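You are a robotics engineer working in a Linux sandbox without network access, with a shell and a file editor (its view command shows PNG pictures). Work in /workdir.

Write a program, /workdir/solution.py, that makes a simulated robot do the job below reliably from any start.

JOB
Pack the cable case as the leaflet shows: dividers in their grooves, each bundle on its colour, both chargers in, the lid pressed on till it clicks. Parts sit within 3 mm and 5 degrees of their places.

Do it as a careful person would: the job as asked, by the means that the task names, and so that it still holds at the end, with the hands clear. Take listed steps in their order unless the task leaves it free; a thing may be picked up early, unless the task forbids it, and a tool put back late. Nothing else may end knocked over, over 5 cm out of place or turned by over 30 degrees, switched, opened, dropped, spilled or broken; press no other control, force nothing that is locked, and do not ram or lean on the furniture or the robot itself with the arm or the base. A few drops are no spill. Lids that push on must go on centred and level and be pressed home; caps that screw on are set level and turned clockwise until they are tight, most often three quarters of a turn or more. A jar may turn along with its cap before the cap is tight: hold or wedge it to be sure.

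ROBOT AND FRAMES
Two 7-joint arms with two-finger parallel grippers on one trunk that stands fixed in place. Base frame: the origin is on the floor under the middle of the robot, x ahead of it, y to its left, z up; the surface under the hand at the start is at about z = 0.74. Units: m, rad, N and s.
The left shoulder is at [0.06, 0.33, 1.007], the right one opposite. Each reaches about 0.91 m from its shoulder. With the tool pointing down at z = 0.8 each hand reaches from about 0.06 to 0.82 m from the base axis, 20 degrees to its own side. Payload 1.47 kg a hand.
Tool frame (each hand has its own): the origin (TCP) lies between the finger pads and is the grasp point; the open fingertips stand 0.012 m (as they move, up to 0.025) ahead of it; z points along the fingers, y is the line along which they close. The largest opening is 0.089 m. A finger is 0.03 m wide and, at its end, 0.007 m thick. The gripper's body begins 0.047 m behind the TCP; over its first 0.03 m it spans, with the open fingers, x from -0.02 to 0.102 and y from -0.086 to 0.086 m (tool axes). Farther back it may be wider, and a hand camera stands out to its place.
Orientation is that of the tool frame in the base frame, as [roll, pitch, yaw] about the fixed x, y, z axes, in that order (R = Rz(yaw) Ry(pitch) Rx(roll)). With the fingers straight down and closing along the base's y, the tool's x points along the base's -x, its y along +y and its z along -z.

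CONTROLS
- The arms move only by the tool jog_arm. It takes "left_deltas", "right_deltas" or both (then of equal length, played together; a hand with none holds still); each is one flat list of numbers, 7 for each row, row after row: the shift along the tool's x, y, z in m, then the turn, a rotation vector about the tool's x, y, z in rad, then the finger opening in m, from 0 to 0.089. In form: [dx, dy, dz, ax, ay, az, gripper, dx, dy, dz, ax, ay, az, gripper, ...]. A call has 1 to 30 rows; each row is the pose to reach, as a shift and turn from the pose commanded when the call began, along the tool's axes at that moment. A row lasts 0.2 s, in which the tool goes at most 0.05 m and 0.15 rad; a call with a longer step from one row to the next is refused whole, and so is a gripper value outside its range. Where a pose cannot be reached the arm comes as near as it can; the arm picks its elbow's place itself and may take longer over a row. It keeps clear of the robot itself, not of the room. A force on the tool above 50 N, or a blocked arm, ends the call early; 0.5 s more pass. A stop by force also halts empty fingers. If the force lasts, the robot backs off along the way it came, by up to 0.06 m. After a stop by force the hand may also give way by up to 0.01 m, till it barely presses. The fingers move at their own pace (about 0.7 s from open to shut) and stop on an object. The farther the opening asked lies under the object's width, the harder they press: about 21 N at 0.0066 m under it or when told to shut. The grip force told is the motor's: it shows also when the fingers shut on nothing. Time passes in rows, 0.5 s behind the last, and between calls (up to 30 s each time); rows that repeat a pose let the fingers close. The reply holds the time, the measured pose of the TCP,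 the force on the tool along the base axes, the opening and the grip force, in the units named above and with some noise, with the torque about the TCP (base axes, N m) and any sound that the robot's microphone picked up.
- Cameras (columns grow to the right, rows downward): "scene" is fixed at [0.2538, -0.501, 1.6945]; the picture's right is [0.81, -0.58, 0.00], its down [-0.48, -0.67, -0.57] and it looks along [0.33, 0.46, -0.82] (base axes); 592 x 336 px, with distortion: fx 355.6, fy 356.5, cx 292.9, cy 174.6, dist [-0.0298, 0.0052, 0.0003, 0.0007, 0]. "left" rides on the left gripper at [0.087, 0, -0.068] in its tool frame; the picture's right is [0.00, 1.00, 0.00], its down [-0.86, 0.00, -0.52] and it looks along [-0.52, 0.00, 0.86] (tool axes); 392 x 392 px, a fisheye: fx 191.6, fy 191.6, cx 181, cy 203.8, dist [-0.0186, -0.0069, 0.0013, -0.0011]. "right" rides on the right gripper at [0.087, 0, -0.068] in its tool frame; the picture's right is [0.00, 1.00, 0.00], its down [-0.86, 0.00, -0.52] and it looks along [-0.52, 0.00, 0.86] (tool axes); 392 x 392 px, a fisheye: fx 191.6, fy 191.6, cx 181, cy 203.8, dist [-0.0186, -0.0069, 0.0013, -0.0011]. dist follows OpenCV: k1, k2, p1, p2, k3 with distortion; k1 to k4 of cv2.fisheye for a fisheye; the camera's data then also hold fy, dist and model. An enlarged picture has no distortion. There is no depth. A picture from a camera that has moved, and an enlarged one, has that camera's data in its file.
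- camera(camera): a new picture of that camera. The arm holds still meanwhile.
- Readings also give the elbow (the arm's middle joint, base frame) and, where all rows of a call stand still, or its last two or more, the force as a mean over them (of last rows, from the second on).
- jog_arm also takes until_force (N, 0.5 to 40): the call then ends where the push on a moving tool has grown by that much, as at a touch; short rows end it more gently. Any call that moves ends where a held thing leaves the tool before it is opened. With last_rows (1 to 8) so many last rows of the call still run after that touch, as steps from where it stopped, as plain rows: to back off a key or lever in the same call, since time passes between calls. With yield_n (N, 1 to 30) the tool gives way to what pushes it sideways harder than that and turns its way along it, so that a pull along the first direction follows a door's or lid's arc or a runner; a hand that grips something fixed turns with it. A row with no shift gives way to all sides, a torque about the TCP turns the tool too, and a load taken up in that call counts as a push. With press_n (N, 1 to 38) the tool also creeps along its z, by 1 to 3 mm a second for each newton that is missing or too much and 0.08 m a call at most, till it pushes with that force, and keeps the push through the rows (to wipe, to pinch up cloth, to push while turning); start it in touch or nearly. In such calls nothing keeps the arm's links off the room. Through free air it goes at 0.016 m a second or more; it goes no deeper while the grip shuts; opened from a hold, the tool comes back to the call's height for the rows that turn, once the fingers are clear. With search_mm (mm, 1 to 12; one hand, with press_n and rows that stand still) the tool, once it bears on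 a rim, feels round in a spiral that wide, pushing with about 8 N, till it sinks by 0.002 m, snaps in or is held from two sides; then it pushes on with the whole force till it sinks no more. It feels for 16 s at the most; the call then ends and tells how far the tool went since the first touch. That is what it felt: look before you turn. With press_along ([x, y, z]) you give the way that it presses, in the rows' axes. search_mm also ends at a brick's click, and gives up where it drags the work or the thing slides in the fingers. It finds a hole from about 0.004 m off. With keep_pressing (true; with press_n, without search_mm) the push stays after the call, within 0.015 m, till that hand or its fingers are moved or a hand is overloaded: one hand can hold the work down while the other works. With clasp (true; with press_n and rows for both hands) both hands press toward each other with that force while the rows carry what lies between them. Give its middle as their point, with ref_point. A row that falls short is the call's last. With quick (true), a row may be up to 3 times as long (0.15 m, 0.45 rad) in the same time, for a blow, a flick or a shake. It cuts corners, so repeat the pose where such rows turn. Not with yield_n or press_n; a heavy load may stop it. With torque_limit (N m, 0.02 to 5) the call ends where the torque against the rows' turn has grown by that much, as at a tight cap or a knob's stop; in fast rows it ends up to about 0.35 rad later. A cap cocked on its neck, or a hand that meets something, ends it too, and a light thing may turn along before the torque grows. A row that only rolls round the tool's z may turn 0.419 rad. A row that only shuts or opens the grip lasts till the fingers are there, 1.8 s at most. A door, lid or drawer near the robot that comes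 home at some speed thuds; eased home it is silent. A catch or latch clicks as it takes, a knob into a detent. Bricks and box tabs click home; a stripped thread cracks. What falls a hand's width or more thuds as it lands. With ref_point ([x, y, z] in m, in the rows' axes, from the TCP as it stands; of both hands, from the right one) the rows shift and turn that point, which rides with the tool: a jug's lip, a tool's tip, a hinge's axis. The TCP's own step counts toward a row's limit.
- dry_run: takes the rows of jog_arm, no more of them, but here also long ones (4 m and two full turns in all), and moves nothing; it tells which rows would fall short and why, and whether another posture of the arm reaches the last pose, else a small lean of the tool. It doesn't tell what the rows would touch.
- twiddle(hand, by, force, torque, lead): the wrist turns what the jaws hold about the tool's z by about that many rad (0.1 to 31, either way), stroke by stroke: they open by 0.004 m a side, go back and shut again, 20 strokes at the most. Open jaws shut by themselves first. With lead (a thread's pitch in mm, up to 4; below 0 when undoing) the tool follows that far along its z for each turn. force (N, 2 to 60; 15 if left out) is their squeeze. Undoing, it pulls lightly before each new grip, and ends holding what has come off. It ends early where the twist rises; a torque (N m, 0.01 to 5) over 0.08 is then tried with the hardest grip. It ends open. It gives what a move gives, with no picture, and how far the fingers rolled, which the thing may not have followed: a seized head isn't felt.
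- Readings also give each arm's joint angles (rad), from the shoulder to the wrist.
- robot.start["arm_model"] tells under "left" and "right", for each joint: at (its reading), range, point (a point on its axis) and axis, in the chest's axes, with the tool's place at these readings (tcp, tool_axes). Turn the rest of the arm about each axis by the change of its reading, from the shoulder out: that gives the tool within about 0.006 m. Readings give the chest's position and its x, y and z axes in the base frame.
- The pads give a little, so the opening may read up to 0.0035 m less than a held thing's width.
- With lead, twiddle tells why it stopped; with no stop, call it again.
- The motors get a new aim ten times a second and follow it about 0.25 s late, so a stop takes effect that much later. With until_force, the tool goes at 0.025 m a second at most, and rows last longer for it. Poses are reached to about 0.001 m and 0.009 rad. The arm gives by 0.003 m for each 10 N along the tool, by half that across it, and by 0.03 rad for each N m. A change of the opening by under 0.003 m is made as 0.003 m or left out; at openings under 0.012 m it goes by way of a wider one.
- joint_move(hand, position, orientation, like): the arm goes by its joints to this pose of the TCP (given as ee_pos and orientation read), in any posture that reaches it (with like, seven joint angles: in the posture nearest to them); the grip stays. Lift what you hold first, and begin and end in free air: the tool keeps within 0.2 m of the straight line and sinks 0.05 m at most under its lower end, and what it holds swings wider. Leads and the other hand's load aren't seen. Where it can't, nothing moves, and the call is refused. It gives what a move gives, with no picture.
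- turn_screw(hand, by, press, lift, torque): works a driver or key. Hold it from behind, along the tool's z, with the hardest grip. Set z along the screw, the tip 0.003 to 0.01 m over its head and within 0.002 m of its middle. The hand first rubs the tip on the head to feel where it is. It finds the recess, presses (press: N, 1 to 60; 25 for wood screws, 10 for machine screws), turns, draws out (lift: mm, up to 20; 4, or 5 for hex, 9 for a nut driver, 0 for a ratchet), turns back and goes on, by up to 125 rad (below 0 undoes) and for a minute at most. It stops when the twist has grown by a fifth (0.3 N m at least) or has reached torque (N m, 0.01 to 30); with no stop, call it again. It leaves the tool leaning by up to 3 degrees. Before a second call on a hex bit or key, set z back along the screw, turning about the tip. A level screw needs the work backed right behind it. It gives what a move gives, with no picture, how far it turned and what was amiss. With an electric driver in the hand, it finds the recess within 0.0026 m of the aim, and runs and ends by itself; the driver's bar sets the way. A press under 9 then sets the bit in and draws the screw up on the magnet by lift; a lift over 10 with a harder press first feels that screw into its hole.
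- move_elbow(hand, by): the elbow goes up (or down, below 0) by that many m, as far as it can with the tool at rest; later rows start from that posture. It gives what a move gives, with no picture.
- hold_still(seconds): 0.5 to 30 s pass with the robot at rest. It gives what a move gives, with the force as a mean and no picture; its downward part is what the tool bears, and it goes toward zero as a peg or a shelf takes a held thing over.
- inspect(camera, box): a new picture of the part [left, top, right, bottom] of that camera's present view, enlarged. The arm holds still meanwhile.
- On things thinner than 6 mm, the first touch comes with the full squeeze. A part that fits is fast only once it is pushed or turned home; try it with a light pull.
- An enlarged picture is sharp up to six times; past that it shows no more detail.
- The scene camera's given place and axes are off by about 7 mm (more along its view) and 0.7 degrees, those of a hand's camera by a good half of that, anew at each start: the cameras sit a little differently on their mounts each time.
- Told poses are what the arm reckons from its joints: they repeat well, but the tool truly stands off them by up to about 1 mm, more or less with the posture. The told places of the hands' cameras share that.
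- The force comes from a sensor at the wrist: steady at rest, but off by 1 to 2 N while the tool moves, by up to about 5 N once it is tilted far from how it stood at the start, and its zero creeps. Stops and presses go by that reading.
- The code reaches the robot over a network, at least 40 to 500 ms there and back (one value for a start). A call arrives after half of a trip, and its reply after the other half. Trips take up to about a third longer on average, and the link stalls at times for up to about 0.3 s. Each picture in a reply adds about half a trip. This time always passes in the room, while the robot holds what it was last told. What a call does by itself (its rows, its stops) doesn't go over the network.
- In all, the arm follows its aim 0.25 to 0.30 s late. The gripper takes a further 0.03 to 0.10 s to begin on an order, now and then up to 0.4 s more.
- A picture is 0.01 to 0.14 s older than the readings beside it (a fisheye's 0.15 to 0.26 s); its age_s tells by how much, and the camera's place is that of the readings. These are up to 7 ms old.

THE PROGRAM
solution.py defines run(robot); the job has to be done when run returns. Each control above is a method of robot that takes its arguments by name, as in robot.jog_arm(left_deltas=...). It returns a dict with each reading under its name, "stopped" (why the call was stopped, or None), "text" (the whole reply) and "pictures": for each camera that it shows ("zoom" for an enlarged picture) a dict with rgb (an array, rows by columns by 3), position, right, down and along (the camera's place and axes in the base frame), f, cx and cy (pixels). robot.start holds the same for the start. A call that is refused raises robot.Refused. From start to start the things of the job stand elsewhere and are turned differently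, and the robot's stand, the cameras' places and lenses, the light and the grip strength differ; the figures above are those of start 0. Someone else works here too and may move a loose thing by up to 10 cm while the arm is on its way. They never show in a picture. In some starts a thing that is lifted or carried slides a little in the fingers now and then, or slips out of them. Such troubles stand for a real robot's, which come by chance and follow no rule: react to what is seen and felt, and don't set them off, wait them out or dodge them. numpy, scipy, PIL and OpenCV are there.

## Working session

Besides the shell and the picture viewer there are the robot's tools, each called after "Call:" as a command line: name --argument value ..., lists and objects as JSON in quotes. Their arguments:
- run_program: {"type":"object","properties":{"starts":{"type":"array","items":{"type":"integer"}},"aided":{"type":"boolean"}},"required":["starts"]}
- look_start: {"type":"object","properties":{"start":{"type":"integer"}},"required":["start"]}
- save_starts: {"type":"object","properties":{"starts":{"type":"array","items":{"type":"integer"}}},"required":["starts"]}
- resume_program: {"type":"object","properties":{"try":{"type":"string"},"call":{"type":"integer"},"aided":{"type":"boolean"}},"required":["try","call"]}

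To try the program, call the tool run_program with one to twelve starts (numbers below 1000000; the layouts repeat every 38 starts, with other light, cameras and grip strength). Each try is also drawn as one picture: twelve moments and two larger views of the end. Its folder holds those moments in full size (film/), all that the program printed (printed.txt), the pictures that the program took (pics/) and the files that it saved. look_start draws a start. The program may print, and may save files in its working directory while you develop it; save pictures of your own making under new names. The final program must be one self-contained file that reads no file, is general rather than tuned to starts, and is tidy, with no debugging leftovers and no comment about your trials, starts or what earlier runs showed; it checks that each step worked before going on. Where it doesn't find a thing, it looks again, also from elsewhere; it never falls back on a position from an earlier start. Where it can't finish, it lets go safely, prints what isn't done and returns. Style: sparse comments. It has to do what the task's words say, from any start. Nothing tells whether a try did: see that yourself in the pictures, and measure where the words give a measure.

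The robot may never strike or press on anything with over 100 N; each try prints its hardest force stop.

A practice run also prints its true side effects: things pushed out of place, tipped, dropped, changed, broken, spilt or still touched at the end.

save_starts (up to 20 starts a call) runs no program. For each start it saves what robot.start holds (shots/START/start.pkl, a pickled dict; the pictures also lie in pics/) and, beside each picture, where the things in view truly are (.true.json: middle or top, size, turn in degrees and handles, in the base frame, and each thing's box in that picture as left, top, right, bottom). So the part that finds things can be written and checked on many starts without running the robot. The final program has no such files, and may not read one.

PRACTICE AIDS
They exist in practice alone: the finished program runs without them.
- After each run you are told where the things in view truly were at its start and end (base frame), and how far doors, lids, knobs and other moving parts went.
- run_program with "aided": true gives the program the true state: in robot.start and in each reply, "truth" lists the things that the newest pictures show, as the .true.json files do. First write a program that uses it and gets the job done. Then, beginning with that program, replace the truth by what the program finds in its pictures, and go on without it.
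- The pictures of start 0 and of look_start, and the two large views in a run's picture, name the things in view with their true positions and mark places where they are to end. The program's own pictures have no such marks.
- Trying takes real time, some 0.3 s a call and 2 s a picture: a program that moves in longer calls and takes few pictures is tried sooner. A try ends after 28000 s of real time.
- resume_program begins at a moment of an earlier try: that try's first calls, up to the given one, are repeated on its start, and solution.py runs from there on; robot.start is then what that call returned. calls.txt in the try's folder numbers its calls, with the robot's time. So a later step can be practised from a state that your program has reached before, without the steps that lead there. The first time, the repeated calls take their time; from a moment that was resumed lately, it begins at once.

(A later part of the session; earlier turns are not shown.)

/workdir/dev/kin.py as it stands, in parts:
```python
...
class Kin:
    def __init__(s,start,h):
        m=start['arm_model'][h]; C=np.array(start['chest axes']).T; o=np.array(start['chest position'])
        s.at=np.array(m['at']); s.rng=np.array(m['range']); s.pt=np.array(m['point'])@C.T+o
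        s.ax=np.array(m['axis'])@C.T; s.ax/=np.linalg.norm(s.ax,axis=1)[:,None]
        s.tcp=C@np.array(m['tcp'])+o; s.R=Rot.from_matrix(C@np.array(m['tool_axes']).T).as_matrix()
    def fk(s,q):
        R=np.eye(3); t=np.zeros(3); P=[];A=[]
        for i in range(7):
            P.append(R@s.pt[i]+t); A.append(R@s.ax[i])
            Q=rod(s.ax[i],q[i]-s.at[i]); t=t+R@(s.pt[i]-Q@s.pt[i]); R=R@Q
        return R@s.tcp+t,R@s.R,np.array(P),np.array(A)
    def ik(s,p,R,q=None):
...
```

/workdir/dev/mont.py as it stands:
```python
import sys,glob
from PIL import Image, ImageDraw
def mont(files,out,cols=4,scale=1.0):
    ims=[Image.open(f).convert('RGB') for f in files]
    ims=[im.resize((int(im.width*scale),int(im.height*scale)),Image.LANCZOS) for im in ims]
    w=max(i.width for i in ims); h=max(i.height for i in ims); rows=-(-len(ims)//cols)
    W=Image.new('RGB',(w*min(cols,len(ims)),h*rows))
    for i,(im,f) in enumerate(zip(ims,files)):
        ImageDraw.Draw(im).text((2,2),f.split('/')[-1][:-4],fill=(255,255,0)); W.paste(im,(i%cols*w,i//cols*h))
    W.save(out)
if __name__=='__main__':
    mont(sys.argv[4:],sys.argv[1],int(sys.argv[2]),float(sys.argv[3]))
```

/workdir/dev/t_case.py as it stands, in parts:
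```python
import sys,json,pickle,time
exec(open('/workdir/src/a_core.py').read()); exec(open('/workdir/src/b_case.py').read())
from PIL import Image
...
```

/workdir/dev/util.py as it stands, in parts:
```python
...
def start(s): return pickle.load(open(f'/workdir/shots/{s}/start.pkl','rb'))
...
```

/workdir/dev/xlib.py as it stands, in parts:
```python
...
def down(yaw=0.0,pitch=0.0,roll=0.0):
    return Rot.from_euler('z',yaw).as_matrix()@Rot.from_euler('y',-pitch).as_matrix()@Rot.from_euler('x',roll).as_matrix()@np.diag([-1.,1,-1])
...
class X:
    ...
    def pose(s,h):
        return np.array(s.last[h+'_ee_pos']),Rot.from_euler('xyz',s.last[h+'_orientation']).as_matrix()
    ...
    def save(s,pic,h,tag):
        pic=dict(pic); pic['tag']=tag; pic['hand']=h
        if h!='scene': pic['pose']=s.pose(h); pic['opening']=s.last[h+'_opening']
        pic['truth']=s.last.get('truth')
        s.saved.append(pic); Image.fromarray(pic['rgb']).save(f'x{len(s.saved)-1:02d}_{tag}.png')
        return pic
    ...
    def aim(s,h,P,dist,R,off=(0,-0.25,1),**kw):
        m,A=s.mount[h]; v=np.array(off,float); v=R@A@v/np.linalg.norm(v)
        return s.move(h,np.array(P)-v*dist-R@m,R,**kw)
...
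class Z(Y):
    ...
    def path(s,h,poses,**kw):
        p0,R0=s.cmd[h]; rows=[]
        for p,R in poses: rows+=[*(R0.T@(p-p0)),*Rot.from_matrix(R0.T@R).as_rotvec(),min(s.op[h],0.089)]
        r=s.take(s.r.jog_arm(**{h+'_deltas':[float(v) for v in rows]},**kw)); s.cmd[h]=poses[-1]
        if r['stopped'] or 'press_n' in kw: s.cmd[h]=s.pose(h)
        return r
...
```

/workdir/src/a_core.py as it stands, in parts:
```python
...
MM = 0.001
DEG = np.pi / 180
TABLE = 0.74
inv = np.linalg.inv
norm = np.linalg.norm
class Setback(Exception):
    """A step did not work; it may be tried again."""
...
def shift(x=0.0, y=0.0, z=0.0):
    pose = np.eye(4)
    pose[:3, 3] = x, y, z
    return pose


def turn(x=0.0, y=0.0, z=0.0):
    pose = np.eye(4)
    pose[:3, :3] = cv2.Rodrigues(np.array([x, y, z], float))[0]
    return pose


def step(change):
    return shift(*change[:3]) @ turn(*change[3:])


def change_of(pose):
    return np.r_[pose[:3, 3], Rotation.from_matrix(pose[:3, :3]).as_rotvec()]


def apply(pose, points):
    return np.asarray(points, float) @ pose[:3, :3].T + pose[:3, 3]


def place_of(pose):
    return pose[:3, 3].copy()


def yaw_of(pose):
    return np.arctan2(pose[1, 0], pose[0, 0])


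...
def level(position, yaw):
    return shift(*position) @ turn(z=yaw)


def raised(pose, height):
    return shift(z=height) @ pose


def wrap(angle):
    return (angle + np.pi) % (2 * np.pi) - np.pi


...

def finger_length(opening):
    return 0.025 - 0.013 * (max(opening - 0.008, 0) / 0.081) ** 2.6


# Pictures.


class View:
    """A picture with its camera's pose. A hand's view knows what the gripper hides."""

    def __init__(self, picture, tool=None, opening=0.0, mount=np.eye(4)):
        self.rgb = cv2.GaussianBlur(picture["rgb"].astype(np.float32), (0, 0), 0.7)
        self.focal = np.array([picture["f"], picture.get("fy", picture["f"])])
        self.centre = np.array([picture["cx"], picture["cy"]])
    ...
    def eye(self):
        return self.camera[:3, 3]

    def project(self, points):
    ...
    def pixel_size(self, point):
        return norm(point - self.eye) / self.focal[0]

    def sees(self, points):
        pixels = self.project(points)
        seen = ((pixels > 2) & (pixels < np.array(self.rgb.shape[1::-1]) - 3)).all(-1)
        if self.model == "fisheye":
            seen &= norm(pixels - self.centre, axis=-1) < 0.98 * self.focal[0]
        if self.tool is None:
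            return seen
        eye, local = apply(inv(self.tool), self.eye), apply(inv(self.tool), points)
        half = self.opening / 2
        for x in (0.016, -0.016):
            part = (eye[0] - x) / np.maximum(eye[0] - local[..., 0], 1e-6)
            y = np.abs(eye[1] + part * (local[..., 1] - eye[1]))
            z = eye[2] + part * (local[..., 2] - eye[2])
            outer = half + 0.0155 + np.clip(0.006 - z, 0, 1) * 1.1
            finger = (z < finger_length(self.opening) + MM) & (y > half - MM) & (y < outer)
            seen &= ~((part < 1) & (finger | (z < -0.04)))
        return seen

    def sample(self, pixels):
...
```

```bash
cd /workdir; cat > /tmp/k.py <<'E'
import sys; sys.path.insert(0,'dev')
from kin import *; import pickle
np.set_printoptions(precision=4,suppress=True,linewidth=200)
r=pickle.load(open('shots/0/start.pkl','rb'))
print(r.keys()); print(r['text'])
for h in('left','right'):
    k=Kin(r,h); p,R,P,A=k.fk(np.zeros(7)); print(h,p,R,P,A,k.rng,sep='\n')
    y=0.33 if h=='left' else -0.33
    for pos in ([0.34,y,1.0],[0.55,0,0.82],[0.75,y,0.8]):
        print(k.ik(np.array(pos),np.diag([1.,-1,-1])))
print({k:(v if k!='rgb' else v.shape) for k,v in r['pictures']['left'].items()})
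E
python3 /tmp/k.py; head -30 runs/017_start14/calls.txt; head -c 1500 runs/017_start14/printed.txt
```

```text
dict_keys(['stopped', 'text', 'clock', 'left_ee_pos', 'left_orientation', 'left_force', 'left_torque', 'left_opening', 'left_grip_force', 'left_joint angles', 'left_elbow', 'right_ee_pos', 'right_orientation', 'right_force', 'right_torque', 'right_opening', 'right_grip_force', 'right_joint angles', 'right_elbow', 'chest position', 'chest axes', 'pictures', 'arm_model'])
clock: 0.0
left_ee_pos: [0.447, 0.1215, 1.0533]
left_orientation: [3.142, 0.0, -3.141]
left_force: [0.0, 0.0, 0.0]
left_torque: [0.0, 0.0, 0.0]
left_opening: 0.0888
left_grip_force: 0.0
left_joint angles: [0.717, -0.14, -0.208, 1.943, -0.03, 1.335, -2.621]
left_elbow: [0.0752, 0.331, 1.3039]
right_ee_pos: [0.3735, -0.274, 1.08]
right_orientation: [3.14, 0.0, 3.14]
right_force: [0.0, 0.0, 0.0]
right_torque: [0.0, 0.0, 0.0]
right_opening: 0.0888
right_grip_force: 0.0
right_joint angles: [1.26, -0.812, -0.695, 2.185, -0.483, 1.628, -2.431]
right_elbow: [0.035, -0.5161, 1.2381]
chest position: [-0.0, 0.0, 1.007]
chest axes: [[1.0, -0.0002, 0.0], [0.0002, 1.0, 0.0], [0.0, 0.0, 1.0]]
left
[-0.0408  0.33    1.8893]
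[[-1.     -0.0003  0.0001]
 [ 0.0003 -1.     -0.0001]
 [ 0.0001 -0.0001  1.    ]]
[[ 0.0601  0.33    1.007 ]
 [ 0.0601  0.33    1.007 ]
 [ 0.06    0.33    1.3   ]
 [ 0.1126  0.33    1.3   ]
 [ 0.0351  0.3299  1.6425]
 [ 0.0351  0.3299  1.6425]
 [-0.0408  0.33    1.7395]]
[[ 0.      0.     -1.    ]
 [ 0.0001  1.      0.    ]
 [-0.     -0.     -1.    ]
 [ 0.0002  1.      0.    ]
 [-0.0001 -0.     -1.    ]
 [ 0.0002  1.      0.    ]
 [-0.0001  0.0001 -1.    ]]
[[-3.0543  3.0543]
 [-2.0246  2.0595]
 [-3.0543  3.0543]
 [-0.0524  3.1591]
 [-3.0543  3.0543]
 [-1.6581  3.1067]
 [-3.0543  3.0543]]
(array([-0.0001, -0.6927,  0.    ,  2.5407,  0.0001,  1.2934,  0.    ]), np.float64(4.8257820481403946e-08))
(array([ 0.5926,  0.5671,  0.    ,  1.6965, -0.    ,  0.8779,  0.5928]), np.float64(2.5220939025400526e-06))
(array([-0.0001,  0.9767,  0.    ,  1.0485, -0.0001,  1.1163,  0.0001]), np.float64(1.924901346863428e-06))
right
[-0.0411 -0.3301  1.8894]
[[-1.     -0.0003  0.    ]
 [ 0.0003 -1.     -0.0001]
 [ 0.     -0.0001  1.    ]]
[[ 0.0599 -0.33    1.007 ]
 [ 0.0599 -0.33    1.007 ]
 [ 0.0599 -0.33    1.3   ]
 [ 0.1124 -0.3301  1.3   ]
 [ 0.035  -0.33    1.6425]
 [ 0.035  -0.33    1.6425]
 [-0.041  -0.33    1.7396]]
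[[ 0.      0.      1.    ]
 [ 0.0002  1.      0.    ]
 [ 0.     -0.      1.    ]
 [ 0.0001  1.      0.    ]
 [ 0.0001  0.      1.    ]
 [ 0.0002  1.      0.0001]
 [ 0.     -0.0001  1.    ]]
[[-3.0543  3.0543]
 [-2.0246  2.0595]
 [-3.0543  3.0543]
 [-0.0524  3.1591]
 [-3.0543  3.0543]
 [-1.6581  3.1067]
 [-3.0543  3.0543]]
(array([ 0.0003, -0.6926,  0.    ,  2.5404,  0.0001,  1.2938,  0.0002]), np.float64(4.8186884066327057e-08))
(array([0.5929, 0.5671, 0.    , 1.6962, 0.0001, 0.8783, 0.5928]), np.float64(2.513774110758888e-06))
(array([0.0002, 0.9767, 0.    , 1.0482, 0.0001, 1.1167, 0.0001]), np.float64(1.9288005884280092e-06))
{'position': array([0.3611, 0.1211, 1.1205]), 'right': array([-0.0011,  1.    ,  0.0005]), 'down': array([0.8563, 0.0006, 0.5164]), 'along': array([ 0.5164,  0.0011, -0.8563]), 'f': 191.6, 'cx': 181.0, 'cy': 203.8, 'fy': 191.6, 'dist': array([-0.0186, -0.0069,  0.0013, -0.0011]), 'model': 'fisheye', 'age_s': 0.161, 'rgb': (392, 392, 3)}
1 6.5 s joint_move
2 9.1 s joint_move
3 10.6 s jog_arm
4 12.0 s jog_arm
5 16.3 s jog_arm
6 17.2 s jog_arm
7 18.3 s jog_arm
8 20.1 s jog_arm
9 20.2 s camera
10 22.3 s jog_arm
11 23.2 s jog_arm
12 25.9 s jog_arm
13 26.8 s jog_arm
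14 27.8 s jog_arm
15 30.1 s jog_arm
16 31.0 s jog_arm
17 31.9 s jog_arm
18 34.5 s jog_arm
19 35.4 s jog_arm
20 36.3 s jog_arm
21 38.5 s jog_arm
22 39.4 s jog_arm
23 40.3 s jog_arm
24 42.8 s jog_arm
25 43.1 s camera
26 45.3 s jog_arm
27 47.5 s jog_arm
28 50.8 s jog_arm
29 52.5 s jog_arm
30 54.5 s jog_arm
plate tip [ 0.2  0.1 11.5] F [0.3, -0.2, 0.4] op 0.0296 0.4 [ 0.  0. 14.] y-90 t0 case [ 1.  0. 18.] y-90 t0  []
grip tip [ 0.1  0.1 12.3] F [-0.4, -0.1, 0.2] op 0.016 28.3 [ 0.  0. 14.] y-90 t0 case [ 1.  0. 18.] y-90 t0  []
lift tip [-0.2  0.3 62.5] F [0.1, 0.1, -2.1] op 0.016 28.2 [ 0.  0. 64.] y-90 t0 case [ 1.  0. 18.] y-90 t0  []
over tip [-0.5  0.6 62.3] F [0.2, 0.0, -2.2] op 0.016 27.4 [-0.  0. 64.] y-90 t0 case [ 1.  0. 18.] y-90 t0  []
down [0, 0.003, 0] tip [-0.2  3.  45.1] F [0.2, -0.1, -0.7] op 0.016 28.1 [ 1.  2. 47.] y-90 t1 case [ 1.  0. 18.] y-90 t0 stopped in row 10 (l []
down [0.003, 0, 0] tip [ 3.2 -0.1 47.5] F [-0.2, 0.2, -1.4] op 0.016 27.8 [ 4.  0. 49.] y-90 t1 case [ 1.  0. 18.] y-90 t0 stopped in row 8 (le []
down [0, 0.0015, 0] tip [ 0.3  1.4 45.6] F [0.0, 0.0, -0.4] op 0.016 27.9 [ 1.  1. 48.] y-90 t1 case [ 1.  0. 18.] y-90 t0 stopped in row 10 (l []
down [0.0015, 0, 0] tip [ 1.2  0.6 47.3] F [-0.3, -0.6, -2.0] op 0.016 28.0 [ 2.  0. 49.] y-90 t1 case [-0.  0. 18.] y-90 t0 stopped in row 8 (le []
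down [0, 0, 0] tip [-0.1  0.3 46.3] F [0.3, 0.0, -2.0] op 0.016 27.4 [ 1.  0. 48.] y-90 t1 case [-0.  0. 18.] y-90 t0 stopped in row 9 (le []
press 10 tip [ 0.4  0.4 41.9] F [0.0, -0.2, -0.5] op 0.016 27.9 [ 1.  0. 44.] y-90 t0 case [ 1.  0. 18.] y-90 t0 stopped in row 7 (le []
press 20 tip [ 1.5 -0.1 41.8] F [0.1, 0.3, 2.3] op 0.016 28.2 [ 2.  0. 44.] y-90 t0 case [ 2. -1. 18.] y-90 t0 stopped in row 8 (le []
press 35 tip [ 2.4 -1.4 40. ] F [-1.0, 1.2, 1.
```

```bash
cd /workdir; grep -h " q " runs/00[5-9]_start4/printed.txt | cut -c1-260 | awk 'NR%4==0' | head -24; python3 dev/mont.py /tmp/a.png 3 1.3 runs/017_start14/x00_lid.png runs/017_start14/x01_lid.png runs/017_start14/x02_lid.png
```

```text
 left t 9.6 [0.7191 0.2904 0.8994] [-0.0006 -0.002  -0.0016] F [-0.1, -0.2, 0.0] M [0.04, -0.03, 0.01] op 0.0888 0.0 q [-0.04, 0.742, 0.161, 1.18, -0.117, 1.229, -3.025] None []
 right t 19.5 [ 0.5998 -0.2393  0.9006] [-0.0016 -0.002  -0.0016] F [-0.1, -0.3, 0.3] M [0.03, -0.04, 0.01] op 0.0888 0.0 q [2.265, -1.311, -1.419, 1.728, -1.292, 1.677, -2.253] None []
 left t 14.3 [0.503  0.0602 0.9587] [ 0.0004 -0.004  -0.0016] F [0.2, 0.1, 0.0] M [-0.01, 0.04, 0.0] op 0.0888 0.0 q [0.492, 0.168, 0.059, 1.861, -0.014, 1.112, -2.587] None []
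 left t 28.8 [0.4648 0.0527 0.8934] [-0.0004 -0.402   0.0976] F [0.8, 0.2, -1.1] M [-0.02, 0.04, -0.01] op 0.0888 0.0 q [0.572, 0.014, 0.096, 2.347, -0.548, 0.55, -1.937] None []
 right t 45.6 [0.5008 0.0605 0.9591] [-0.0016  0.002   0.0016] F [-0.1, -0.1, -0.4] M [0.01, -0.03, 0.0] op 0.0888 0.2 q [0.661, 0.414, 0.08, 1.518, -0.035, 1.213, -2.396] None []
 right t 60.1 [0.4627 0.0687 0.8929] [ 0.0006 -0.398  -0.0996] F [0.4, 0.8, -0.1] M [-0.12, 0.04, -0.04] op 0.0888 0.0 q [0.827, 0.271, 0.045, 2.002, -0.532, 0.707, -1.792] None []
 right t 12.1 [ 0.4504 -0.0996  0.9   ] [ 0.0016 -0.002   1.5726] F [-0.1, -0.1, 0.1] M [0.01, -0.02, 0.0] op 0.0888 0.1 q [0.726, 0.028, -0.195, 2.211, 0.01, 0.902, 2.094] None []
 right t 37.0 [ 0.5462 -0.2397  0.8401] [ 0.0016 -0.002   1.5706] F [-0.2, 0.2, -0.2] M [-0.04, -0.03, 0.0] op 0.0164 0.1 q [0.208, 0.253, -0.026, 2.115, 0.014, 0.777, 1.744] None []
[-0.0002, 0, 0] right t 40.3 [ 0.5462 -0.2396  0.8402] [ 0.0016 -0.002   1.5706] F [-0.2, 0.0, -0.2] M [-0.02, -0.03, 0.0] op 0.0164 0.1 q [0.208, 0.253, -0.026, 2.115, 0.014, 0.777, 1.744] None []
[0, -0.0005, 0] right t 43.7 [ 0.5461 -0.2398  0.8402] [ 0.0016 -0.002   1.5706] F [-0.2, 0.1, 0.0] M [-0.02, -0.03, 0.01] op 0.0164 0.1 q [0.208, 0.253, -0.026, 2.115, 0.014, 0.777, 1.744] None []
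conv right t 47.0 [ 0.5471 -0.24    0.8297] [-0.0016  0.003   1.5706] F [-0.1, -0.1, -0.5] M [0.01, -0.02, 0.0] op 0.0164 0.1 q [0.211, 0.272, -0.03, 2.122, 0.007, 0.745, 1.751] None []
up right t 53.4 [ 0.5458 -0.2396  0.8601] [0.0016 0.     1.5726] F [-0.3, -0.1, -0.3] M [0.03, -0.06, 0.0] op 0.0028 24.8 q [0.215, 0.215, -0.031, 2.1, 0.009, 0.827, 1.747] None []
conv right t 63.6 [0.5443 0.0505 0.8272] [-0.0006 -0.002   0.0056] F [-0.1, 0.0, -0.2] M [0.0, -0.02, 0.01] op 0.0028 25.0 q [0.665, 0.637, 0.002, 1.559, -0.003, 0.946, -2.478] None []
over right t 47.4 [0.5455 0.0981 0.8254] [-0.0016 -0.002   0.0106] F [-0.1, 0.0, -0.1] M [0.01, -0.02, 0.0] op 0.0028 25.3 q [0.726, 0.754, -0.003, 1.367, 0.0, 1.023, -2.429] None []
wig right t 82.7 [0.5448 0.0522 0.8228] [0.0056 0.009  0.0036] F [-0.7, -0.8, 4.5] M [-0.02, 0.29, 0.04] op 0.0028 25.0 q [0.665, 0.653, 0.0, 1.546, 0.01, 0.948, -2.487] None []
more right t 115.8 [0.5464 0.0062 0.8193] [-0.0004  0.007   0.0146] F [0.7, -0.4, 6.4] M [0.03, 0.41, 0.01] op 0.0028 24.7 q [0.545, 0.576, 0.07, 1.686, -0.044, 0.888, -2.524] None []
probe 0.007 0.008 left t 150.8 [0.7227 0.2519 0.7931] [0.0004 0.002  3.1396] F [0.0, 0.4, -0.1] M [-0.07, -0.01, 0.01] op 0.0 22.7 q [0.108, 0.876, 0.014, 1.248, -0.012, 1.016, 0.122] None []
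probe -0.04 0.022 left t 173.3 [0.6753 0.2518 0.7948] [-0.0016  0.002   3.1396] F [-0.3, 0.3, -0.1] M [-0.06, -0.05, 0.0] op 0.0 22.5 q [0.117, 0.702, 0.014, 1.552, -0.014, 0.887, 0.134] None []
```

```bash
cd /workdir; df -h . | tail -1; du -sh runs; python3 - <<'E'
import pickle,glob
for f in sorted(glob.glob('runs/*/saved.pkl')):
    S=pickle.load(open(f,'rb')); print(f,[(p['tag'],p['rgb'].shape[:2],round(p['f'])) for p in S])
E
```

```text
/dev/vda        252G  1.7G   80G   3% /
216M	runs
runs/005_start4/saved.pkl [('leaf', (392, 392), 192), ('leaf0', (392, 392), 731), ('leaf1', (392, 392), 864), ('leaf2', (392, 392), 789), ('leaf3', (392, 392), 872), ('leaf4', (392, 392), 1032), ('leaf5', (392, 392), 956), ('case', (392, 392), 192), ('caseL', (392, 392), 358), ('groove', (392, 392), 1462), ('groove', (392, 392), 865), ('blue', (392, 392), 590), ('red', (392, 392), 540), ('purple', (392, 392), 536), ('case', (392, 392), 192), ('bay', (392, 392), 387), ('bay', (392, 392), 1014), ('bay', (392, 392), 695), ('handle', (392, 392), 908), ('lidcorner', (392, 392), 660), ('rack', (392, 392), 329), ('ch', (392, 392), 686)]
runs/006_start4/saved.pkl [('leaf', (392, 392), 192), ('above', (392, 392), 560), ('aboveR', (392, 392), 1219), ('aboveM', (392, 392), 1272), ('aboveL', (392, 392), 1312), ('done', (392, 392), 464), ('leaf', (392, 392), 192), ('s4', (392, 392), 499), ('s3', (392, 392), 570), ('cal', (392, 392), 270), ('cal', (392, 392), 269), ('cal', (392, 392), 272), ('cal', (392, 392), 270), ('cal', (392, 392), 191), ('cal', (392, 392), 189), ('cal', (392, 392), 271), ('cal', (392, 392), 272), ('cal', (392, 392), 270), ('cal', (392, 392), 272), ('cal', (392, 392), 191), ('cal', (392, 392), 191), ('geo', (392, 392), 389), ('geo', (392, 392), 522), ('geo', (392, 392), 547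), ('geo', (392, 392), 662), ('geo', (392, 392), 461), ('geo', (392, 392), 592)]
runs/007_start4/saved.pkl [('fing', (392, 392), 656), ('fing', (392, 392), 656), ('fing', (392, 392), 656), ('fing', (392, 392), 656), ('body', (392, 392), 205), ('body', (392, 392), 205), ('pre', (392, 392), 91), ('held', (392, 392), 191), ('held', (392, 392), 192), ('held', (392, 392), 194), ('over', (392, 392), 192), ('over', (392, 392), 190), ('near', (392, 392), 650), ('far', (392, 392), 906), ('ins', (392, 392), 190)]
runs/009_start4/saved.pkl [('ins', (392, 392), 191), ('rel', (392, 392), 198), ('ins', (392, 392), 191), ('more', (392, 392), 191), ('rel', (392, 392), 198), ('ins', (392, 392), 191), ('more', (392, 392), 191), ('rel', (392, 392), 198), ('ins', (392, 392), 191), ('more', (392, 392), 191), ('rel', (392, 392), 198), ('probe', (392, 392), 192), ('probe', (392, 392), 192), ('probe', (392, 392), 192)]
runs/010_start4/saved.pkl [('probe', (392, 392), 192), ('drop', (392, 392), 192), ('probe', (392, 392), 192), ('drop', (392, 392), 192), ('probe', (392, 392), 192), ('drop', (392, 392), 192), ('probe', (392, 392), 192), ('drop', (392, 392), 192), ('probe', (392, 392), 192), ('drop', (392, 392), 192)]
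runs/010_start5/saved.pkl [('ch', (392, 392), 631), ('ch', (392, 392), 402), ('ch', (392, 392), 402), ('chover', (392, 392), 261), ('chin', (392, 392), 261), ('chout', (392, 392), 454), ('handle', (392, 392), 462), ('lid', (392, 392), 192), ('lidover', (392, 392), 192), ('lidover', (392, 392), 192), ('lidover', (392, 392), 192)]
runs/017_start14/saved.pkl [('lid', (392, 392), 192), ('lid', (392, 392), 192), ('lid', (392, 392), 192)]
runs/017_start5/saved.pkl [('a', (392, 392), 192)]
```

View /tmp/a.png

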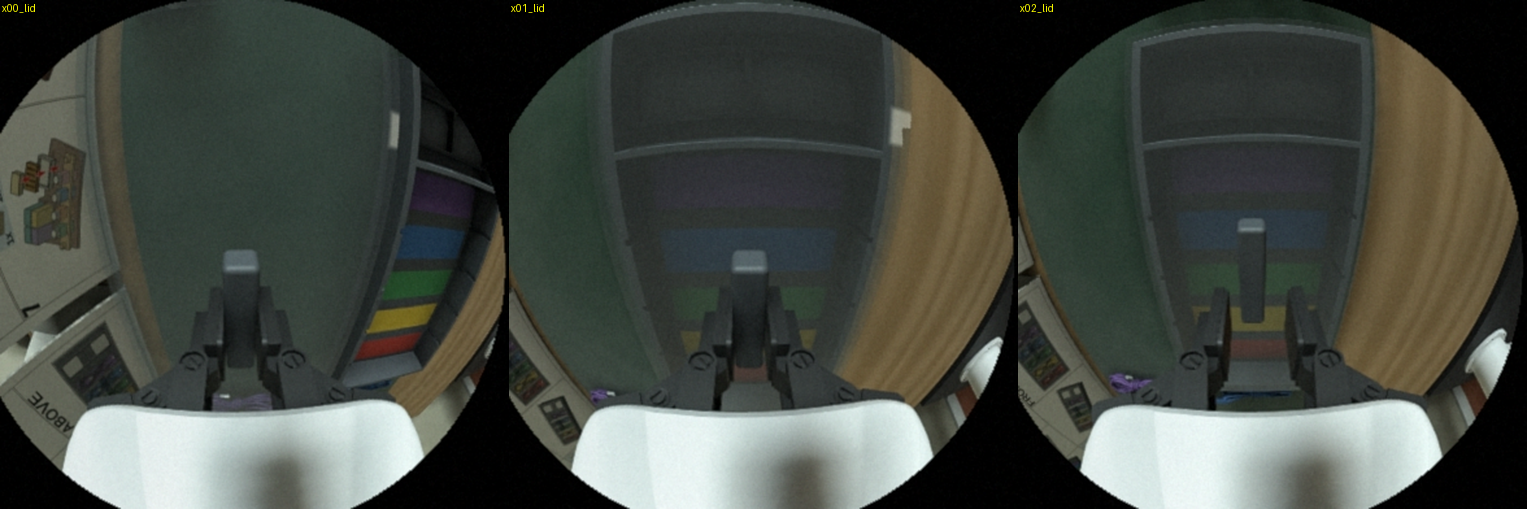

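```bash
cd /workdir; python3 - <<'E'
s=open('src/a_core.py').read()
old=s[s.index("        half = self.opening / 2\n        for x in (0.016, -0.016):"):s.index("        return seen\n\n    def sample")]
new='''        half = self.opening / 2
        for x in np.linspace(-0.016, 0.016, 5):
            part = (eye[0] - x) / np.maximum(eye[0] - local[..., 0], 1e-6)
            y = np.abs(eye[1] + part * (local[..., 1] - eye[1]))
            z = eye[2] + part * (local[..., 2] - eye[2])
            inner = half - MM - np.clip(-0.02 - z, 0, 1) * 1.5
            outer = half + 0.0155 + np.clip(0.006 - z, 0, 1) * 1.1
            finger = (z < finger_length(self.opening) + MM) & (y > inner) & (y < outer)
            seen &= ~((part < 1) & (finger | (z < -0.04)))
'''
s=s.replace(old,new)
s=s.replace('''def finger_length(opening):
    return 0.025 - 0.013 * (max(opening - 0.008, 0) / 0.081) ** 2.6
''','''def finger_length(opening):
    return 0.025 - 0.013 * (max(opening - 0.008, 0) / 0.081) ** 2.6


def pinch(spot, yaw=0.0, lean=0.0, roll=0.0, width=0.0):
    """The tool's pose with the fingertips over a spot and their lowest corner level with it."""
    return spot @ shift(z=0.015 * abs(np.sin(lean))) @ hand(yaw, lean, roll) @ shift(z=-finger_length(width))


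def between(start, end, part):
    change = change_of(inv(start) @ end)
    return start @ step(part * change)
''')
open('src/a_core.py','w').write(s)
E
cat > src/m_arm.py <<'E'


# The arms.


class Arm:
    def __init__(self, robot, side):
        self.robot, self.side = robot, side
        start, model = robot.start, robot.start["arm_model"][side]
        chest = shift(*start["chest position"])
        chest[:3, :3] = Rotation.from_matrix(np.transpose(start["chest axes"])).as_matrix()
        self.model_angles, self.limits = np.array(model["at"]), np.array(model["range"])
        self.model_points = apply(chest, model["point"])
        self.model_axes = np.array([chest[:3, :3] @ axis / norm(axis) for axis in model["axis"]])
        self.model_tool = chest @ shift(*model["tcp"])
        self.model_tool[:3, :3] = chest[:3, :3] @ Rotation.from_matrix(np.transpose(model["tool_axes"])).as_matrix()
        self.shoulder = self.model_points[0]
        self.note(start)
        self.aim, self.gap = self.tool, min(self.opening, 0.089)
        self.mount = np.eye(4)
        self.lens = dict(start["pictures"][side])
        self.camera_on_tool = inv(self.tool) @ View(self.lens).told
        self.home = shift(self.shoulder[0] + 0.3, 1.15 * self.shoulder[1], TABLE + 0.24) @ hand(0)

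    def note(self, reply):
        self.reply = reply
        self.tool = shift(*reply[self.side + "_ee_pos"])
        self.tool[:3, :3] = Rotation.from_euler("xyz", reply[self.side + "_orientation"]).as_matrix()
        self.opening, self.squeeze = reply[self.side + "_opening"], reply[self.side + "_grip_force"]

    def bearing(self, pose):
        x, y, _ = place_of(pose) - self.shoulder
        return np.arctan2(y, x)

    def twist(self, pose):
        """The tool's yaw from the direction in which the arm reaches out."""
        return wrap(np.arctan2(pose[0, 1], -pose[1, 1]) - self.bearing(pose))

    def posture(self, pose):
        """Joint angles, with the elbow up, that reach a pose with room to spare, or None."""
        sense = np.sign(self.model_axes[0, 2])
        angles = np.array([sense * self.bearing(pose), 0.5, 0, 1.6, 0, 1.0, -sense * self.twist(pose)])
        free = [0, 1, 3, 4, 5, 6]
        for _ in range(25):
            moved, points, axes = np.eye(4), [], []
            for point, axis, angle in zip(self.model_points, self.model_axes, angles - self.model_angles):
                points.append(apply(moved, point))
                axes.append(moved[:3, :3] @ axis)
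                moved = moved @ shift(*point) @ turn(*axis * angle) @ shift(*-point)
            tool = moved @ self.model_tool
            spin = cv2.Rodrigues(pose[:3, :3] @ tool[:3, :3].T)[0][:, 0]
            error = np.r_[place_of(pose) - place_of(tool), 0.3 * spin]
            if norm(error) < 1e-4:
                roomy = ((angles > self.limits[:, 0] + 0.08) & (angles < self.limits[:, 1] - 0.08)).all()
                return angles if roomy and 0.66 < angles[3] < 2.85 and angles[5] > 0.2 else None
            slopes = np.r_[np.cross(axes, place_of(tool) - points).T, 0.3 * np.transpose(axes)][:, free]
            change = np.linalg.solve(slopes.T @ slopes + 1e-4 * np.eye(6), slopes.T @ error)
            angles[free] += change / max(1, np.abs(change).max() / 0.4)
        return None

    def reaches(self, *poses):
        return all(self.posture(pose) is not None for pose in poses)

    def follow(self, poses, **options):
        """Plays poses as rows. Returns whether the arm got through without a stop."""
        for first in range(0, len(poses), 21):
            part = poses[first:first + 21]
            rows = [np.r_[change_of(inv(self.aim) @ pose), self.gap] for pose in part]
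            self.note(self.robot.jog_arm(**{self.side + "_deltas": np.ravel(rows).tolist()}, **options))
            self.aim = self.tool if self.reply["stopped"] else part[-1]
            if self.reply["stopped"]:
                return False
        return True

    def path(self, start, goal, pace=0.045):
        """A straight, eased path on which the wrist turns the way that its range allows."""
        def lean_of(pose):
            return turn(z=-self.twist(pose) - self.bearing(pose)) @ shift(*-place_of(pose)) @ pose

        twists = self.twist(start), self.twist(goal)
        swing = abs(np.diff(twists)[0] + self.bearing(goal) - self.bearing(start))
        swing += norm(change_of(inv(lean_of(start)) @ lean_of(goal))[3:])
        count = int(1.35 * max(norm(place_of(goal) - place_of(start)) / pace, swing / 0.135)) + 1
        poses = []
        for even in np.arange(1, count + 1) / count:
            part = even - 0.3 * np.sin(2 * np.pi * even) / (2 * np.pi)
            place = shift(*(1 - part) * place_of(start) + part * place_of(goal))
            yaw = np.interp(part, (0, 1), twists) + self.bearing(place)
            poses.append(place @ turn(z=yaw) @ between(lean_of(start), lean_of(goal), part))
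        return poses

    def move(self, *goals, pace=0.045):
        """Moves through free air and comes to rest."""
        poses = [self.aim]
        for goal in goals:
            poses += self.path(poses[-1], goal, pace)
        if not self.follow(poses[1:] + poses[-1:]):
            raise Setback(f"the {self.side} arm was {self.reply['stopped']}")
        if norm(place_of(self.tool) - place_of(self.aim)) > 4 * MM:
            self.aim = self.tool
            raise Setback(f"the {self.side} arm fell short")
        self.aim = between(self.aim, self.tool, 0.25)

    def travel(self, goal, height=TABLE + 0.125):
        """Goes up to a safe height, across and down."""
        near = norm((place_of(goal) - place_of(self.aim))[:2]) < 0.02 and abs(self.twist(goal) - self.twist(self.aim)) < 0.2
        legs = [raised(pose, height - pose[2, 3]) for pose in (self.aim, goal) if pose[2, 3] < height and not near]
        self.move(*legs, goal)

    def feel(self, goal, force=3.0, pace=1.2 * MM):
        """Goes slowly towards a goal. Returns whether it got there without touching."""
        turning = norm(change_of(inv(self.aim) @ goal)[3:])
        count = int(max(norm(place_of(goal) - place_of(self.aim)), 0.07 * turning) / pace) + 1
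        return self.follow([between(self.aim, goal, (k + 1) / count) for k in range(count)], until_force=force)

    def grip(self, gap):
        self.gap = gap
        self.follow([self.aim])

    def park(self):
        if self.tool[2, 3] < TABLE + 0.125:
            self.move(raised(self.aim, TABLE + 0.125 - self.aim[2, 3]))
        self.move(self.home)

    def unfold(self):
        """Brings the arm from any posture to its home, with the elbow up."""
        self.note(self.robot.joint_move(
            hand=self.side, position=place_of(self.home).tolist(), like=self.posture(self.home).tolist(),
            orientation=Rotation.from_matrix(self.home[:3, :3]).as_euler("xyz").tolist()))
        self.aim = self.tool

    def look(self, point=None, radius=0.0):
        """A picture from the hand; with a point, an enlarged one of the ball round it."""
        if point is not None:
            wide = View(self.lens)
            wide.camera = self.tool @ self.camera_on_tool @ self.mount
            middle = wide.project(point)
            half = max(radius / wide.pixel_size(point), 32)
            size = wide.rgb.shape[1::-1]
            box = np.r_[np.maximum(middle - half, 0), np.minimum(middle + half, size)].round().astype(int)
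            if half < 130 and (box[2:] - box[:2]).min() > 30:
                self.note(self.robot.inspect(camera=self.side, box=box.tolist()))
                return View(self.reply["pictures"]["zoom"], self.tool, self.opening, self.mount)
        self.note(self.robot.camera(camera=self.side))
        return View(self.reply["pictures"][self.side], self.tool, self.opening, self.mount)

    def vantage(self, point, distance, yaw, lean=31 * DEG):
        """The tool's pose from which the camera has a point in the free middle of its picture."""
        camera = hand(yaw, lean) @ self.camera_on_tool
        sight = camera[:3, :3] @ (0, -0.1, 1)
        return shift(*point - distance * sight - place_of(camera)) @ hand(yaw, lean)
E
cat > /tmp/t.py <<'E'
import pickle,json,time
for f in ('a_core','b_case','m_arm'): exec(open(f'/workdir/src/{f}.py').read())
np.set_printoptions(precision=3,suppress=True,linewidth=200)
class R: start=pickle.load(open('/workdir/shots/0/start.pkl','rb'))
for s in ('left','right'):
    a=Arm(R,s); y=a.shoulder[1]
    print(a.posture(a.home),a.twist(shift(.5,y,.8)@hand(0.3,0.4)), a.model_axes[:,2])
    for r in (0.74,0.76,0.77,0.78,0.785):
        t=time.time(); print(r,a.posture(shift(r,y,0.79)@hand(1.0)),a.posture(shift(r,y,0.87)@hand(1.0)),round(time.time()-t,3))
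    for r in (0.3,0.35,0.4,0.45,0.5): print(r,a.posture(shift(r,y,0.79)@hand(0,0.52)),a.posture(shift(r,y,0.95)@hand(0,0.52)),a.posture(shift(r,y,0.8)@hand(2.9,0.52)))
    P=a.path(shift(.5,y,.8)@hand(2.5,0.5),shift(.6,0,.9)@hand(-2.5,0.1)); print(len(P),max(norm(change_of(inv(p)@q)[3:]) for p,q in zip(P,P[1:])),np.abs(P[-1]-shift(.6,0,.9)@hand(-2.5,0.1)).max())
E
python3 /tmp/t.py
```

```text
[-0.164 -0.589  0.     2.534  0.     1.197 -0.163] 0.2999999999999998 [-1.     0.    -0.99  -0.029  0.233  0.     1.   ]
0.74 [-0.     0.94   0.     1.145 -0.     1.057  1.   ] [-0.     0.854  0.     1.062 -0.     1.225  1.   ] 0.002
0.76 [-0.     1.048  0.     0.949 -0.     1.144  1.   ] [-0.     0.982  0.     0.837 -0.     1.322  1.   ] 0.002
0.77 [-0.     1.118  0.     0.821 -0.     1.202  1.   ] [-0.     1.081  0.     0.661 -0.     1.4    1.   ] 0.002
0.78 None None 0.007
0.785 None None 0.011
0.3 None None None
0.35 None None None
0.4 None None None
0.45 None [-0.    -0.568  0.     2.821 -0.     0.368  0.   ] None
0.5 None [-0.    -0.36   0.     2.669 -0.     0.312  0.   ] None
55 0.11847367145081175 3.3306690738754696e-16
[-0.163 -0.589  0.     2.534  0.     1.197 -0.163] 0.2999999999999998 [ 1.     0.     0.688  0.465  0.06   0.001 -1.   ]
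0.74 [ 0.     0.94   0.     1.144  0.     1.058 -1.   ] [ 0.     0.854  0.     1.062  0.     1.226 -1.   ] 0.002
0.76 [ 0.     1.048  0.     0.949  0.     1.145 -1.   ] [ 0.     0.983  0.     0.836  0.     1.323 -1.   ] 0.002
0.77 [ 0.     1.119  0.     0.82   0.     1.203 -1.   ] None 0.002
0.78 None None 0.007
0.785 None None 0.013
0.3 None None None
0.35 None None None
0.4 None None None
0.45 None [ 0.    -0.568  0.     2.821  0.     0.369  0.   ] None
0.5 None [ 0.    -0.36   0.     2.669  0.     0.312  0.   ] None
55 0.11872478758898379 3.3306690738754696e-16
```

```bash
cd /workdir; sed -i 's/return angles if roomy and 0.66 < angles\[3\] < 2.85 and angles\[5\] > 0.2 else None/return angles if roomy and 0.66 < angles[3] < 2.9 else None/' src/m_arm.py; python3 /tmp/t.py | head -12; grep -h -i "short\|refus\|reach" runs/01[0-6]*/printed.txt | cut -c1-420 | head -8
```

```text
[-0.164 -0.589  0.     2.534  0.     1.197 -0.163] 0.2999999999999998 [-1.     0.    -0.99  -0.029  0.233  0.     1.   ]
0.74 [-0.     0.94   0.     1.145 -0.     1.057  1.   ] [-0.     0.854  0.     1.062 -0.     1.225  1.   ] 0.002
0.76 [-0.     1.048  0.     0.949 -0.     1.144  1.   ] [-0.     0.982  0.     0.837 -0.     1.322  1.   ] 0.002
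0.77 [-0.     1.118  0.     0.821 -0.     1.202  1.   ] [-0.     1.081  0.     0.661 -0.     1.4    1.   ] 0.002
0.78 None None 0.006
0.785 None None 0.01
0.3 None None None
0.35 None None None
0.4 None None None
0.45 None [-0.    -0.568  0.     2.821 -0.     0.368  0.   ] None
0.5 [ 0.     0.183  0.     2.751  0.001 -0.312 -0.   ] [-0.    -0.36   0.     2.669 -0.     0.312  0.   ] None
55 0.11847367145081175 3.3306690738754696e-16
REFUSED it found no way there; nothing moved [ 0.7357 -0.1888  0.8286] [ 0.2686  1.1192  0.      0.7    -0.1703  1.5504  2.5325] 0.027653434446120995
Refused: row 2 steps farther than a row can; nothing moved
Refused: row 2 steps farther than a row can; nothing moved
REFUSED it found no way there; nothing moved [0.3739 0.33   0.8285] [ 0.0006 -0.0815  0.      3.2701  0.0009 -0.7969  0.0001] 1.001087897251691e-06
Refused: row 1 steps farther than a row can; nothing moved
```

```bash
cd /workdir; sed -i 's/0.66 < angles\[3\] < 2.9 else/0.66 < angles[3] < 3.0 else/' src/m_arm.py
cat > dev/load.py <<'E'
import pickle,json,time,glob,sys,os
for _f in sorted(glob.glob('/workdir/src/*.py')): exec(compile(open(_f).read(),_f,'exec'))
from PIL import Image
np.set_printoptions(precision=2,suppress=True,linewidth=200)
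def things(s):
    T=json.load(open(f'/workdir/shots/{s}/pics/000_scene.true.json'))['things']
    for h in('left','right'):
        for t in json.load(open(f'/workdir/shots/{s}/pics/000_{h}.true.json'))['things']:
            if not any(u['centre']==t['centre'] for u in T): T.append(t)
    return T
def show(im,name='/tmp/a.png'): Image.fromarray(np.clip(im,0,255).astype(np.uint8)).save(name)
def sheet(ims,cols,name='/tmp/a.png'):
    h=max(i.shape[0] for i in ims); w=max(i.shape[1] for i in ims); out=np.zeros((h*((len(ims)+cols-1)//cols),w*cols,3),np.uint8)
    for k,i in enumerate(ims): out[k//cols*h:k//cols*h+i.shape[0],k%cols*w:k%cols*w+i.shape[1]]=np.clip(i,0,255)
    show(out,name)
E
cat > /tmp/t.py <<'E'
exec(open('/workdir/dev/load.py').read())
HULL=np.array([(0.11,y,z) for y in(-0.035,0.035) for z in(-0.047,-0.09)]+[(x,y,-0.047) for x in(-0.02,0.04) for y in(-0.086,0.086)]+[(x,y,-0.2) for x in(-0.06,0.06) for y in (-0.06,0.06)]+[(x,y,0.02) for x in(-0.015,0.015) for y in(-0.035,0.035)])
def clear(T,c):
    p=apply(T,HULL)-c; return (p[:,0]<0.273+0.55*p[:,2]).all() and (p[:,1]<0.54).all()
for s in range(38):
    class R: start=pickle.load(open(f'/workdir/shots/{s}/start.pkl','rb'))
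    A=[Arm(R,'left'),Arm(R,'right')]; T=things(s); get=lambda n:[t for t in T if t['name']==n]
    c=np.array(get('cable case')[0]['centre']); c[2]=0.748; C=level(c,0)
    def P(t,d=0): return level((*t['centre'][:2],0.748),np.radians(t['yaw']+d))
    def first(fn,leans,rolls,yaws=(0,np.pi)):
        for lean,roll in sorted(itertools.product(leans,rolls),key=lambda a:abs(a[0])/4+abs(a[1])):
            for a in A:
                for y in yaws:
                    ps=fn(a,y,lean*DEG,roll*DEG)
                    if ps and all(clear(p,c) for p in ps) and a.reaches(*ps,*[raised(p,0.06) for p in ps]): return f'{a.side[0]}{lean}/{roll}'
        return 'XXXX'
    out=[]
    D=sorted(get('case divider'),key=lambda t:t['centre'][0])
    for t,g in zip(D,GROOVES[::-1]):
        def fn(a,y,l,r):
            for y2 in(0,np.pi):
                p=pinch(C@shift(0,g,0.018),y2,l)
                if a.reaches(p,raised(p,0.06)): return [pinch(P(t)@shift(z=0.017),y,l),p]
        out.append(first(fn,(0,10,20,30),(0,)))
    out.append('lid'); t=get('case lid')[0]
    out.append(first(lambda a,y,l,r:[pinch(P(t)@shift(z=0.012),y,l,r),pinch(level(c+[0,0,0.04],np.pi/2),y+yaw_of(P(t))-np.pi/2,l,0)],(0,10,20,30,40),(0,4,-4,8,-8,12,-12)))
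    out.append('ch')
    for t in get('travel charger'): out.append(first(lambda a,y,l,r:[pinch(P(t,-90)@shift(0.008,0,0.014),y,l,r,0.036)],(0,10,20,30),(0,4,-4,8,-8,12,-12)))
    out.append('bu')
    for t in get('cable bundle'):
        v=first(lambda a,y,l,r:[pinch(P(t)@shift(-0.041,0,0.0175),y,l,r)],(30,25,35,20,40),(0,),(0,))
        out.append('V' if v!='XXXX' else first(lambda a,y,l,r:[pinch(P(t)@shift(0.0055,0,0.005),y,l,r)],(0,10,20,30),(0,4,-4,8,-8,12,-12,18,-18)))
    print(s,c[:2],*out)
E
python3 /tmp/t.py
```

```text
0 [ 0.54 -0.01] r0/0 r0/0 r0/0 r0/0 lid r10/0 ch r0/0 r0/0 bu V l0/0 V V V
1 [0.55 0.04] r0/0 r0/0 r0/0 r0/0 lid l10/0 ch r0/0 r0/0 bu V V V l0/0 V
2 [ 0.54 -0.01] r0/0 r0/0 r0/0 r0/0 lid r10/0 ch r0/0 r0/0 bu V l0/0 l0/0 V V
3 [ 0.54 -0.06] r0/0 r0/0 r0/0 r0/0 lid r0/0 ch r0/0 r0/0 bu V V V l0/0 V
4 [0.55 0.04] r0/0 r0/0 r0/0 r0/0 lid l10/0 ch r0/0 r0/0 bu V l0/0 V l0/0 V
5 [ 0.54 -0.01] r0/0 r0/0 r0/0 r0/0 lid r10/0 ch r0/0 r0/0 bu V V V V V
6 [0.59 0.04] r10/0 r0/0 r0/0 r0/0 lid l10/8 ch r0/0 r0/8 bu V l10/0 l0/0 V V
7 [0.55 0.04] r0/0 r0/0 r0/0 r0/0 lid l10/0 ch r0/0 r0/0 bu V V V l0/0 V
8 [0.59 0.04] r10/0 r0/0 r0/0 r0/0 lid l10/8 ch r0/0 l0/0 bu V V V l0/0 V
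9 [ 0.54 -0.01] r0/0 r0/0 r0/0 r0/0 lid r10/0 ch r0/0 r0/0 bu V V V V V
10 [0.59 0.04] r10/0 r0/0 r0/0 r0/0 lid l10/8 ch r0/0 r0/12 bu V V l0/0 V V
11 [ 0.59 -0.06] r0/0 r0/0 r0/0 r0/0 lid r20/-4 ch r0/0 r10/0 bu V l0/0 V V V
12 [0.55 0.09] l0/0 l0/0 r0/0 r0/0 lid l0/0 ch r0/0 r0/0 bu V V l0/0 V V
13 [ 0.54 -0.01] r0/0 r0/0 r0/0 r0/0 lid r10/0 ch r0/0 r0/0 bu V V V V l0/0
14 [0.55 0.09] l0/0 l0/0 r0/0 r0/0 lid l0/0 ch r10/0 r0/4 bu V V V V V
15 [ 0.54 -0.06] r0/0 r0/0 r0/0 r0/0 lid r0/0 ch r0/0 r0/0 bu l0/0 l0/0 V V l0/0
16 [0.59 0.09] l10/0 r10/0 r0/0 r0/0 lid l30/0 ch r20/-8 r0/0 bu V l10/0 V l0/0 V
17 [ 0.54 -0.01] r0/0 r0/0 r0/0 r0/0 lid r10/0 ch r0/0 r0/0 bu V l0/0 l0/0 V V
18 [ 0.59 -0.06] r0/0 r0/0 r0/0 r0/0 lid r20/-4 ch r0/0 r10/0 bu V V V V V
19 [0.55 0.04] r0/0 r0/0 r0/0 r0/0 lid l10/0 ch r0/0 r0/0 bu V l0/0 l0/0 V V
20 [0.55 0.09] l0/0 l0/0 r0/0 r0/0 lid l0/0 ch r10/-4 r0/0 bu V l0/0 V V V
21 [ 0.59 -0.06] r0/0 r0/0 r0/0 r0/0 lid r20/-4 ch r0/0 r20/0 bu V l0/0 V V V
22 [ 0.54 -0.01] r0/0 r0/0 r0/0 r0/0 lid r10/0 ch r0/0 r0/0 bu V V V V V
23 [0.55 0.09] l0/0 l0/0 r0/0 r0/0 lid l0/0 ch r10/0 l0/0 bu V V V V V
24 [0.59 0.04] r10/0 r0/0 r0/0 r0/0 lid l10/8 ch r0/4 r0/0 bu l0/0 V V V V
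25 [ 0.54 -0.01] r0/0 r0/0 r0/0 r0/0 lid r10/0 ch r0/0 r0/0 bu l0/0 l0/0 V V V
26 [0.55 0.04] r0/0 r0/0 r0/0 r0/0 lid l10/0 ch r0/0 r0/0 bu V l0/0 V V V
27 [ 0.59 -0.01] r0/0 r0/0 r0/0 r0/0 lid r30/-4 ch r0/0 r20/0 bu V l0/0 V V l0/12
28 [0.55 0.09] l0/0 l0/0 r0/0 r0/0 lid l0/0 ch r0/0 r0/0 bu V V V V V
29 [ 0.54 -0.01] r0/0 r0/0 r0/0 r0/0 lid r10/0 ch r0/0 l0/0 bu V V l0/0 V V
30 [ 0.59 -0.06] r0/0 r0/0 r0/0 r0/0 lid r20/-4 ch r10/0 r0/0 bu V V V V V
31 [ 0.55 -0.06] r0/0 r0/0 r0/0 r0/0 lid r0/0 ch r0/0 r0/0 bu V l0/0 V V V
32 [ 0.54 -0.06] r0/0 r0/0 r0/0 r0/0 lid r0/0 ch r0/0 r0/0 bu V l0/0 l0/0 V V
33 [ 0.59 -0.06] r0/0 r0/0 r0/0 r0/0 lid r20/-4 ch r0/0 r0/0 bu V l0/0 V V V
34 [0.55 0.09] l0/0 l0/0 r0/0 r0/0 lid l0/0 ch r20/0 r0/0 bu V l0/0 V l0/0 V
35 [0.55 0.19] l0/0 l0/0 l0/0 l0/0 lid l0/0 ch l30/0 r0/0 bu V V l0/0 V V
36 [0.55 0.04] r0/0 r0/0 r0/0 r0/0 lid l10/0 ch r0/0 r0/0 bu V V l0/0 V V
37 [ 0.59 -0.01] r0/0 r0/0 r0/0 r0/0 lid r30/-4 ch r10/0 r10/0 bu V V V V V
```

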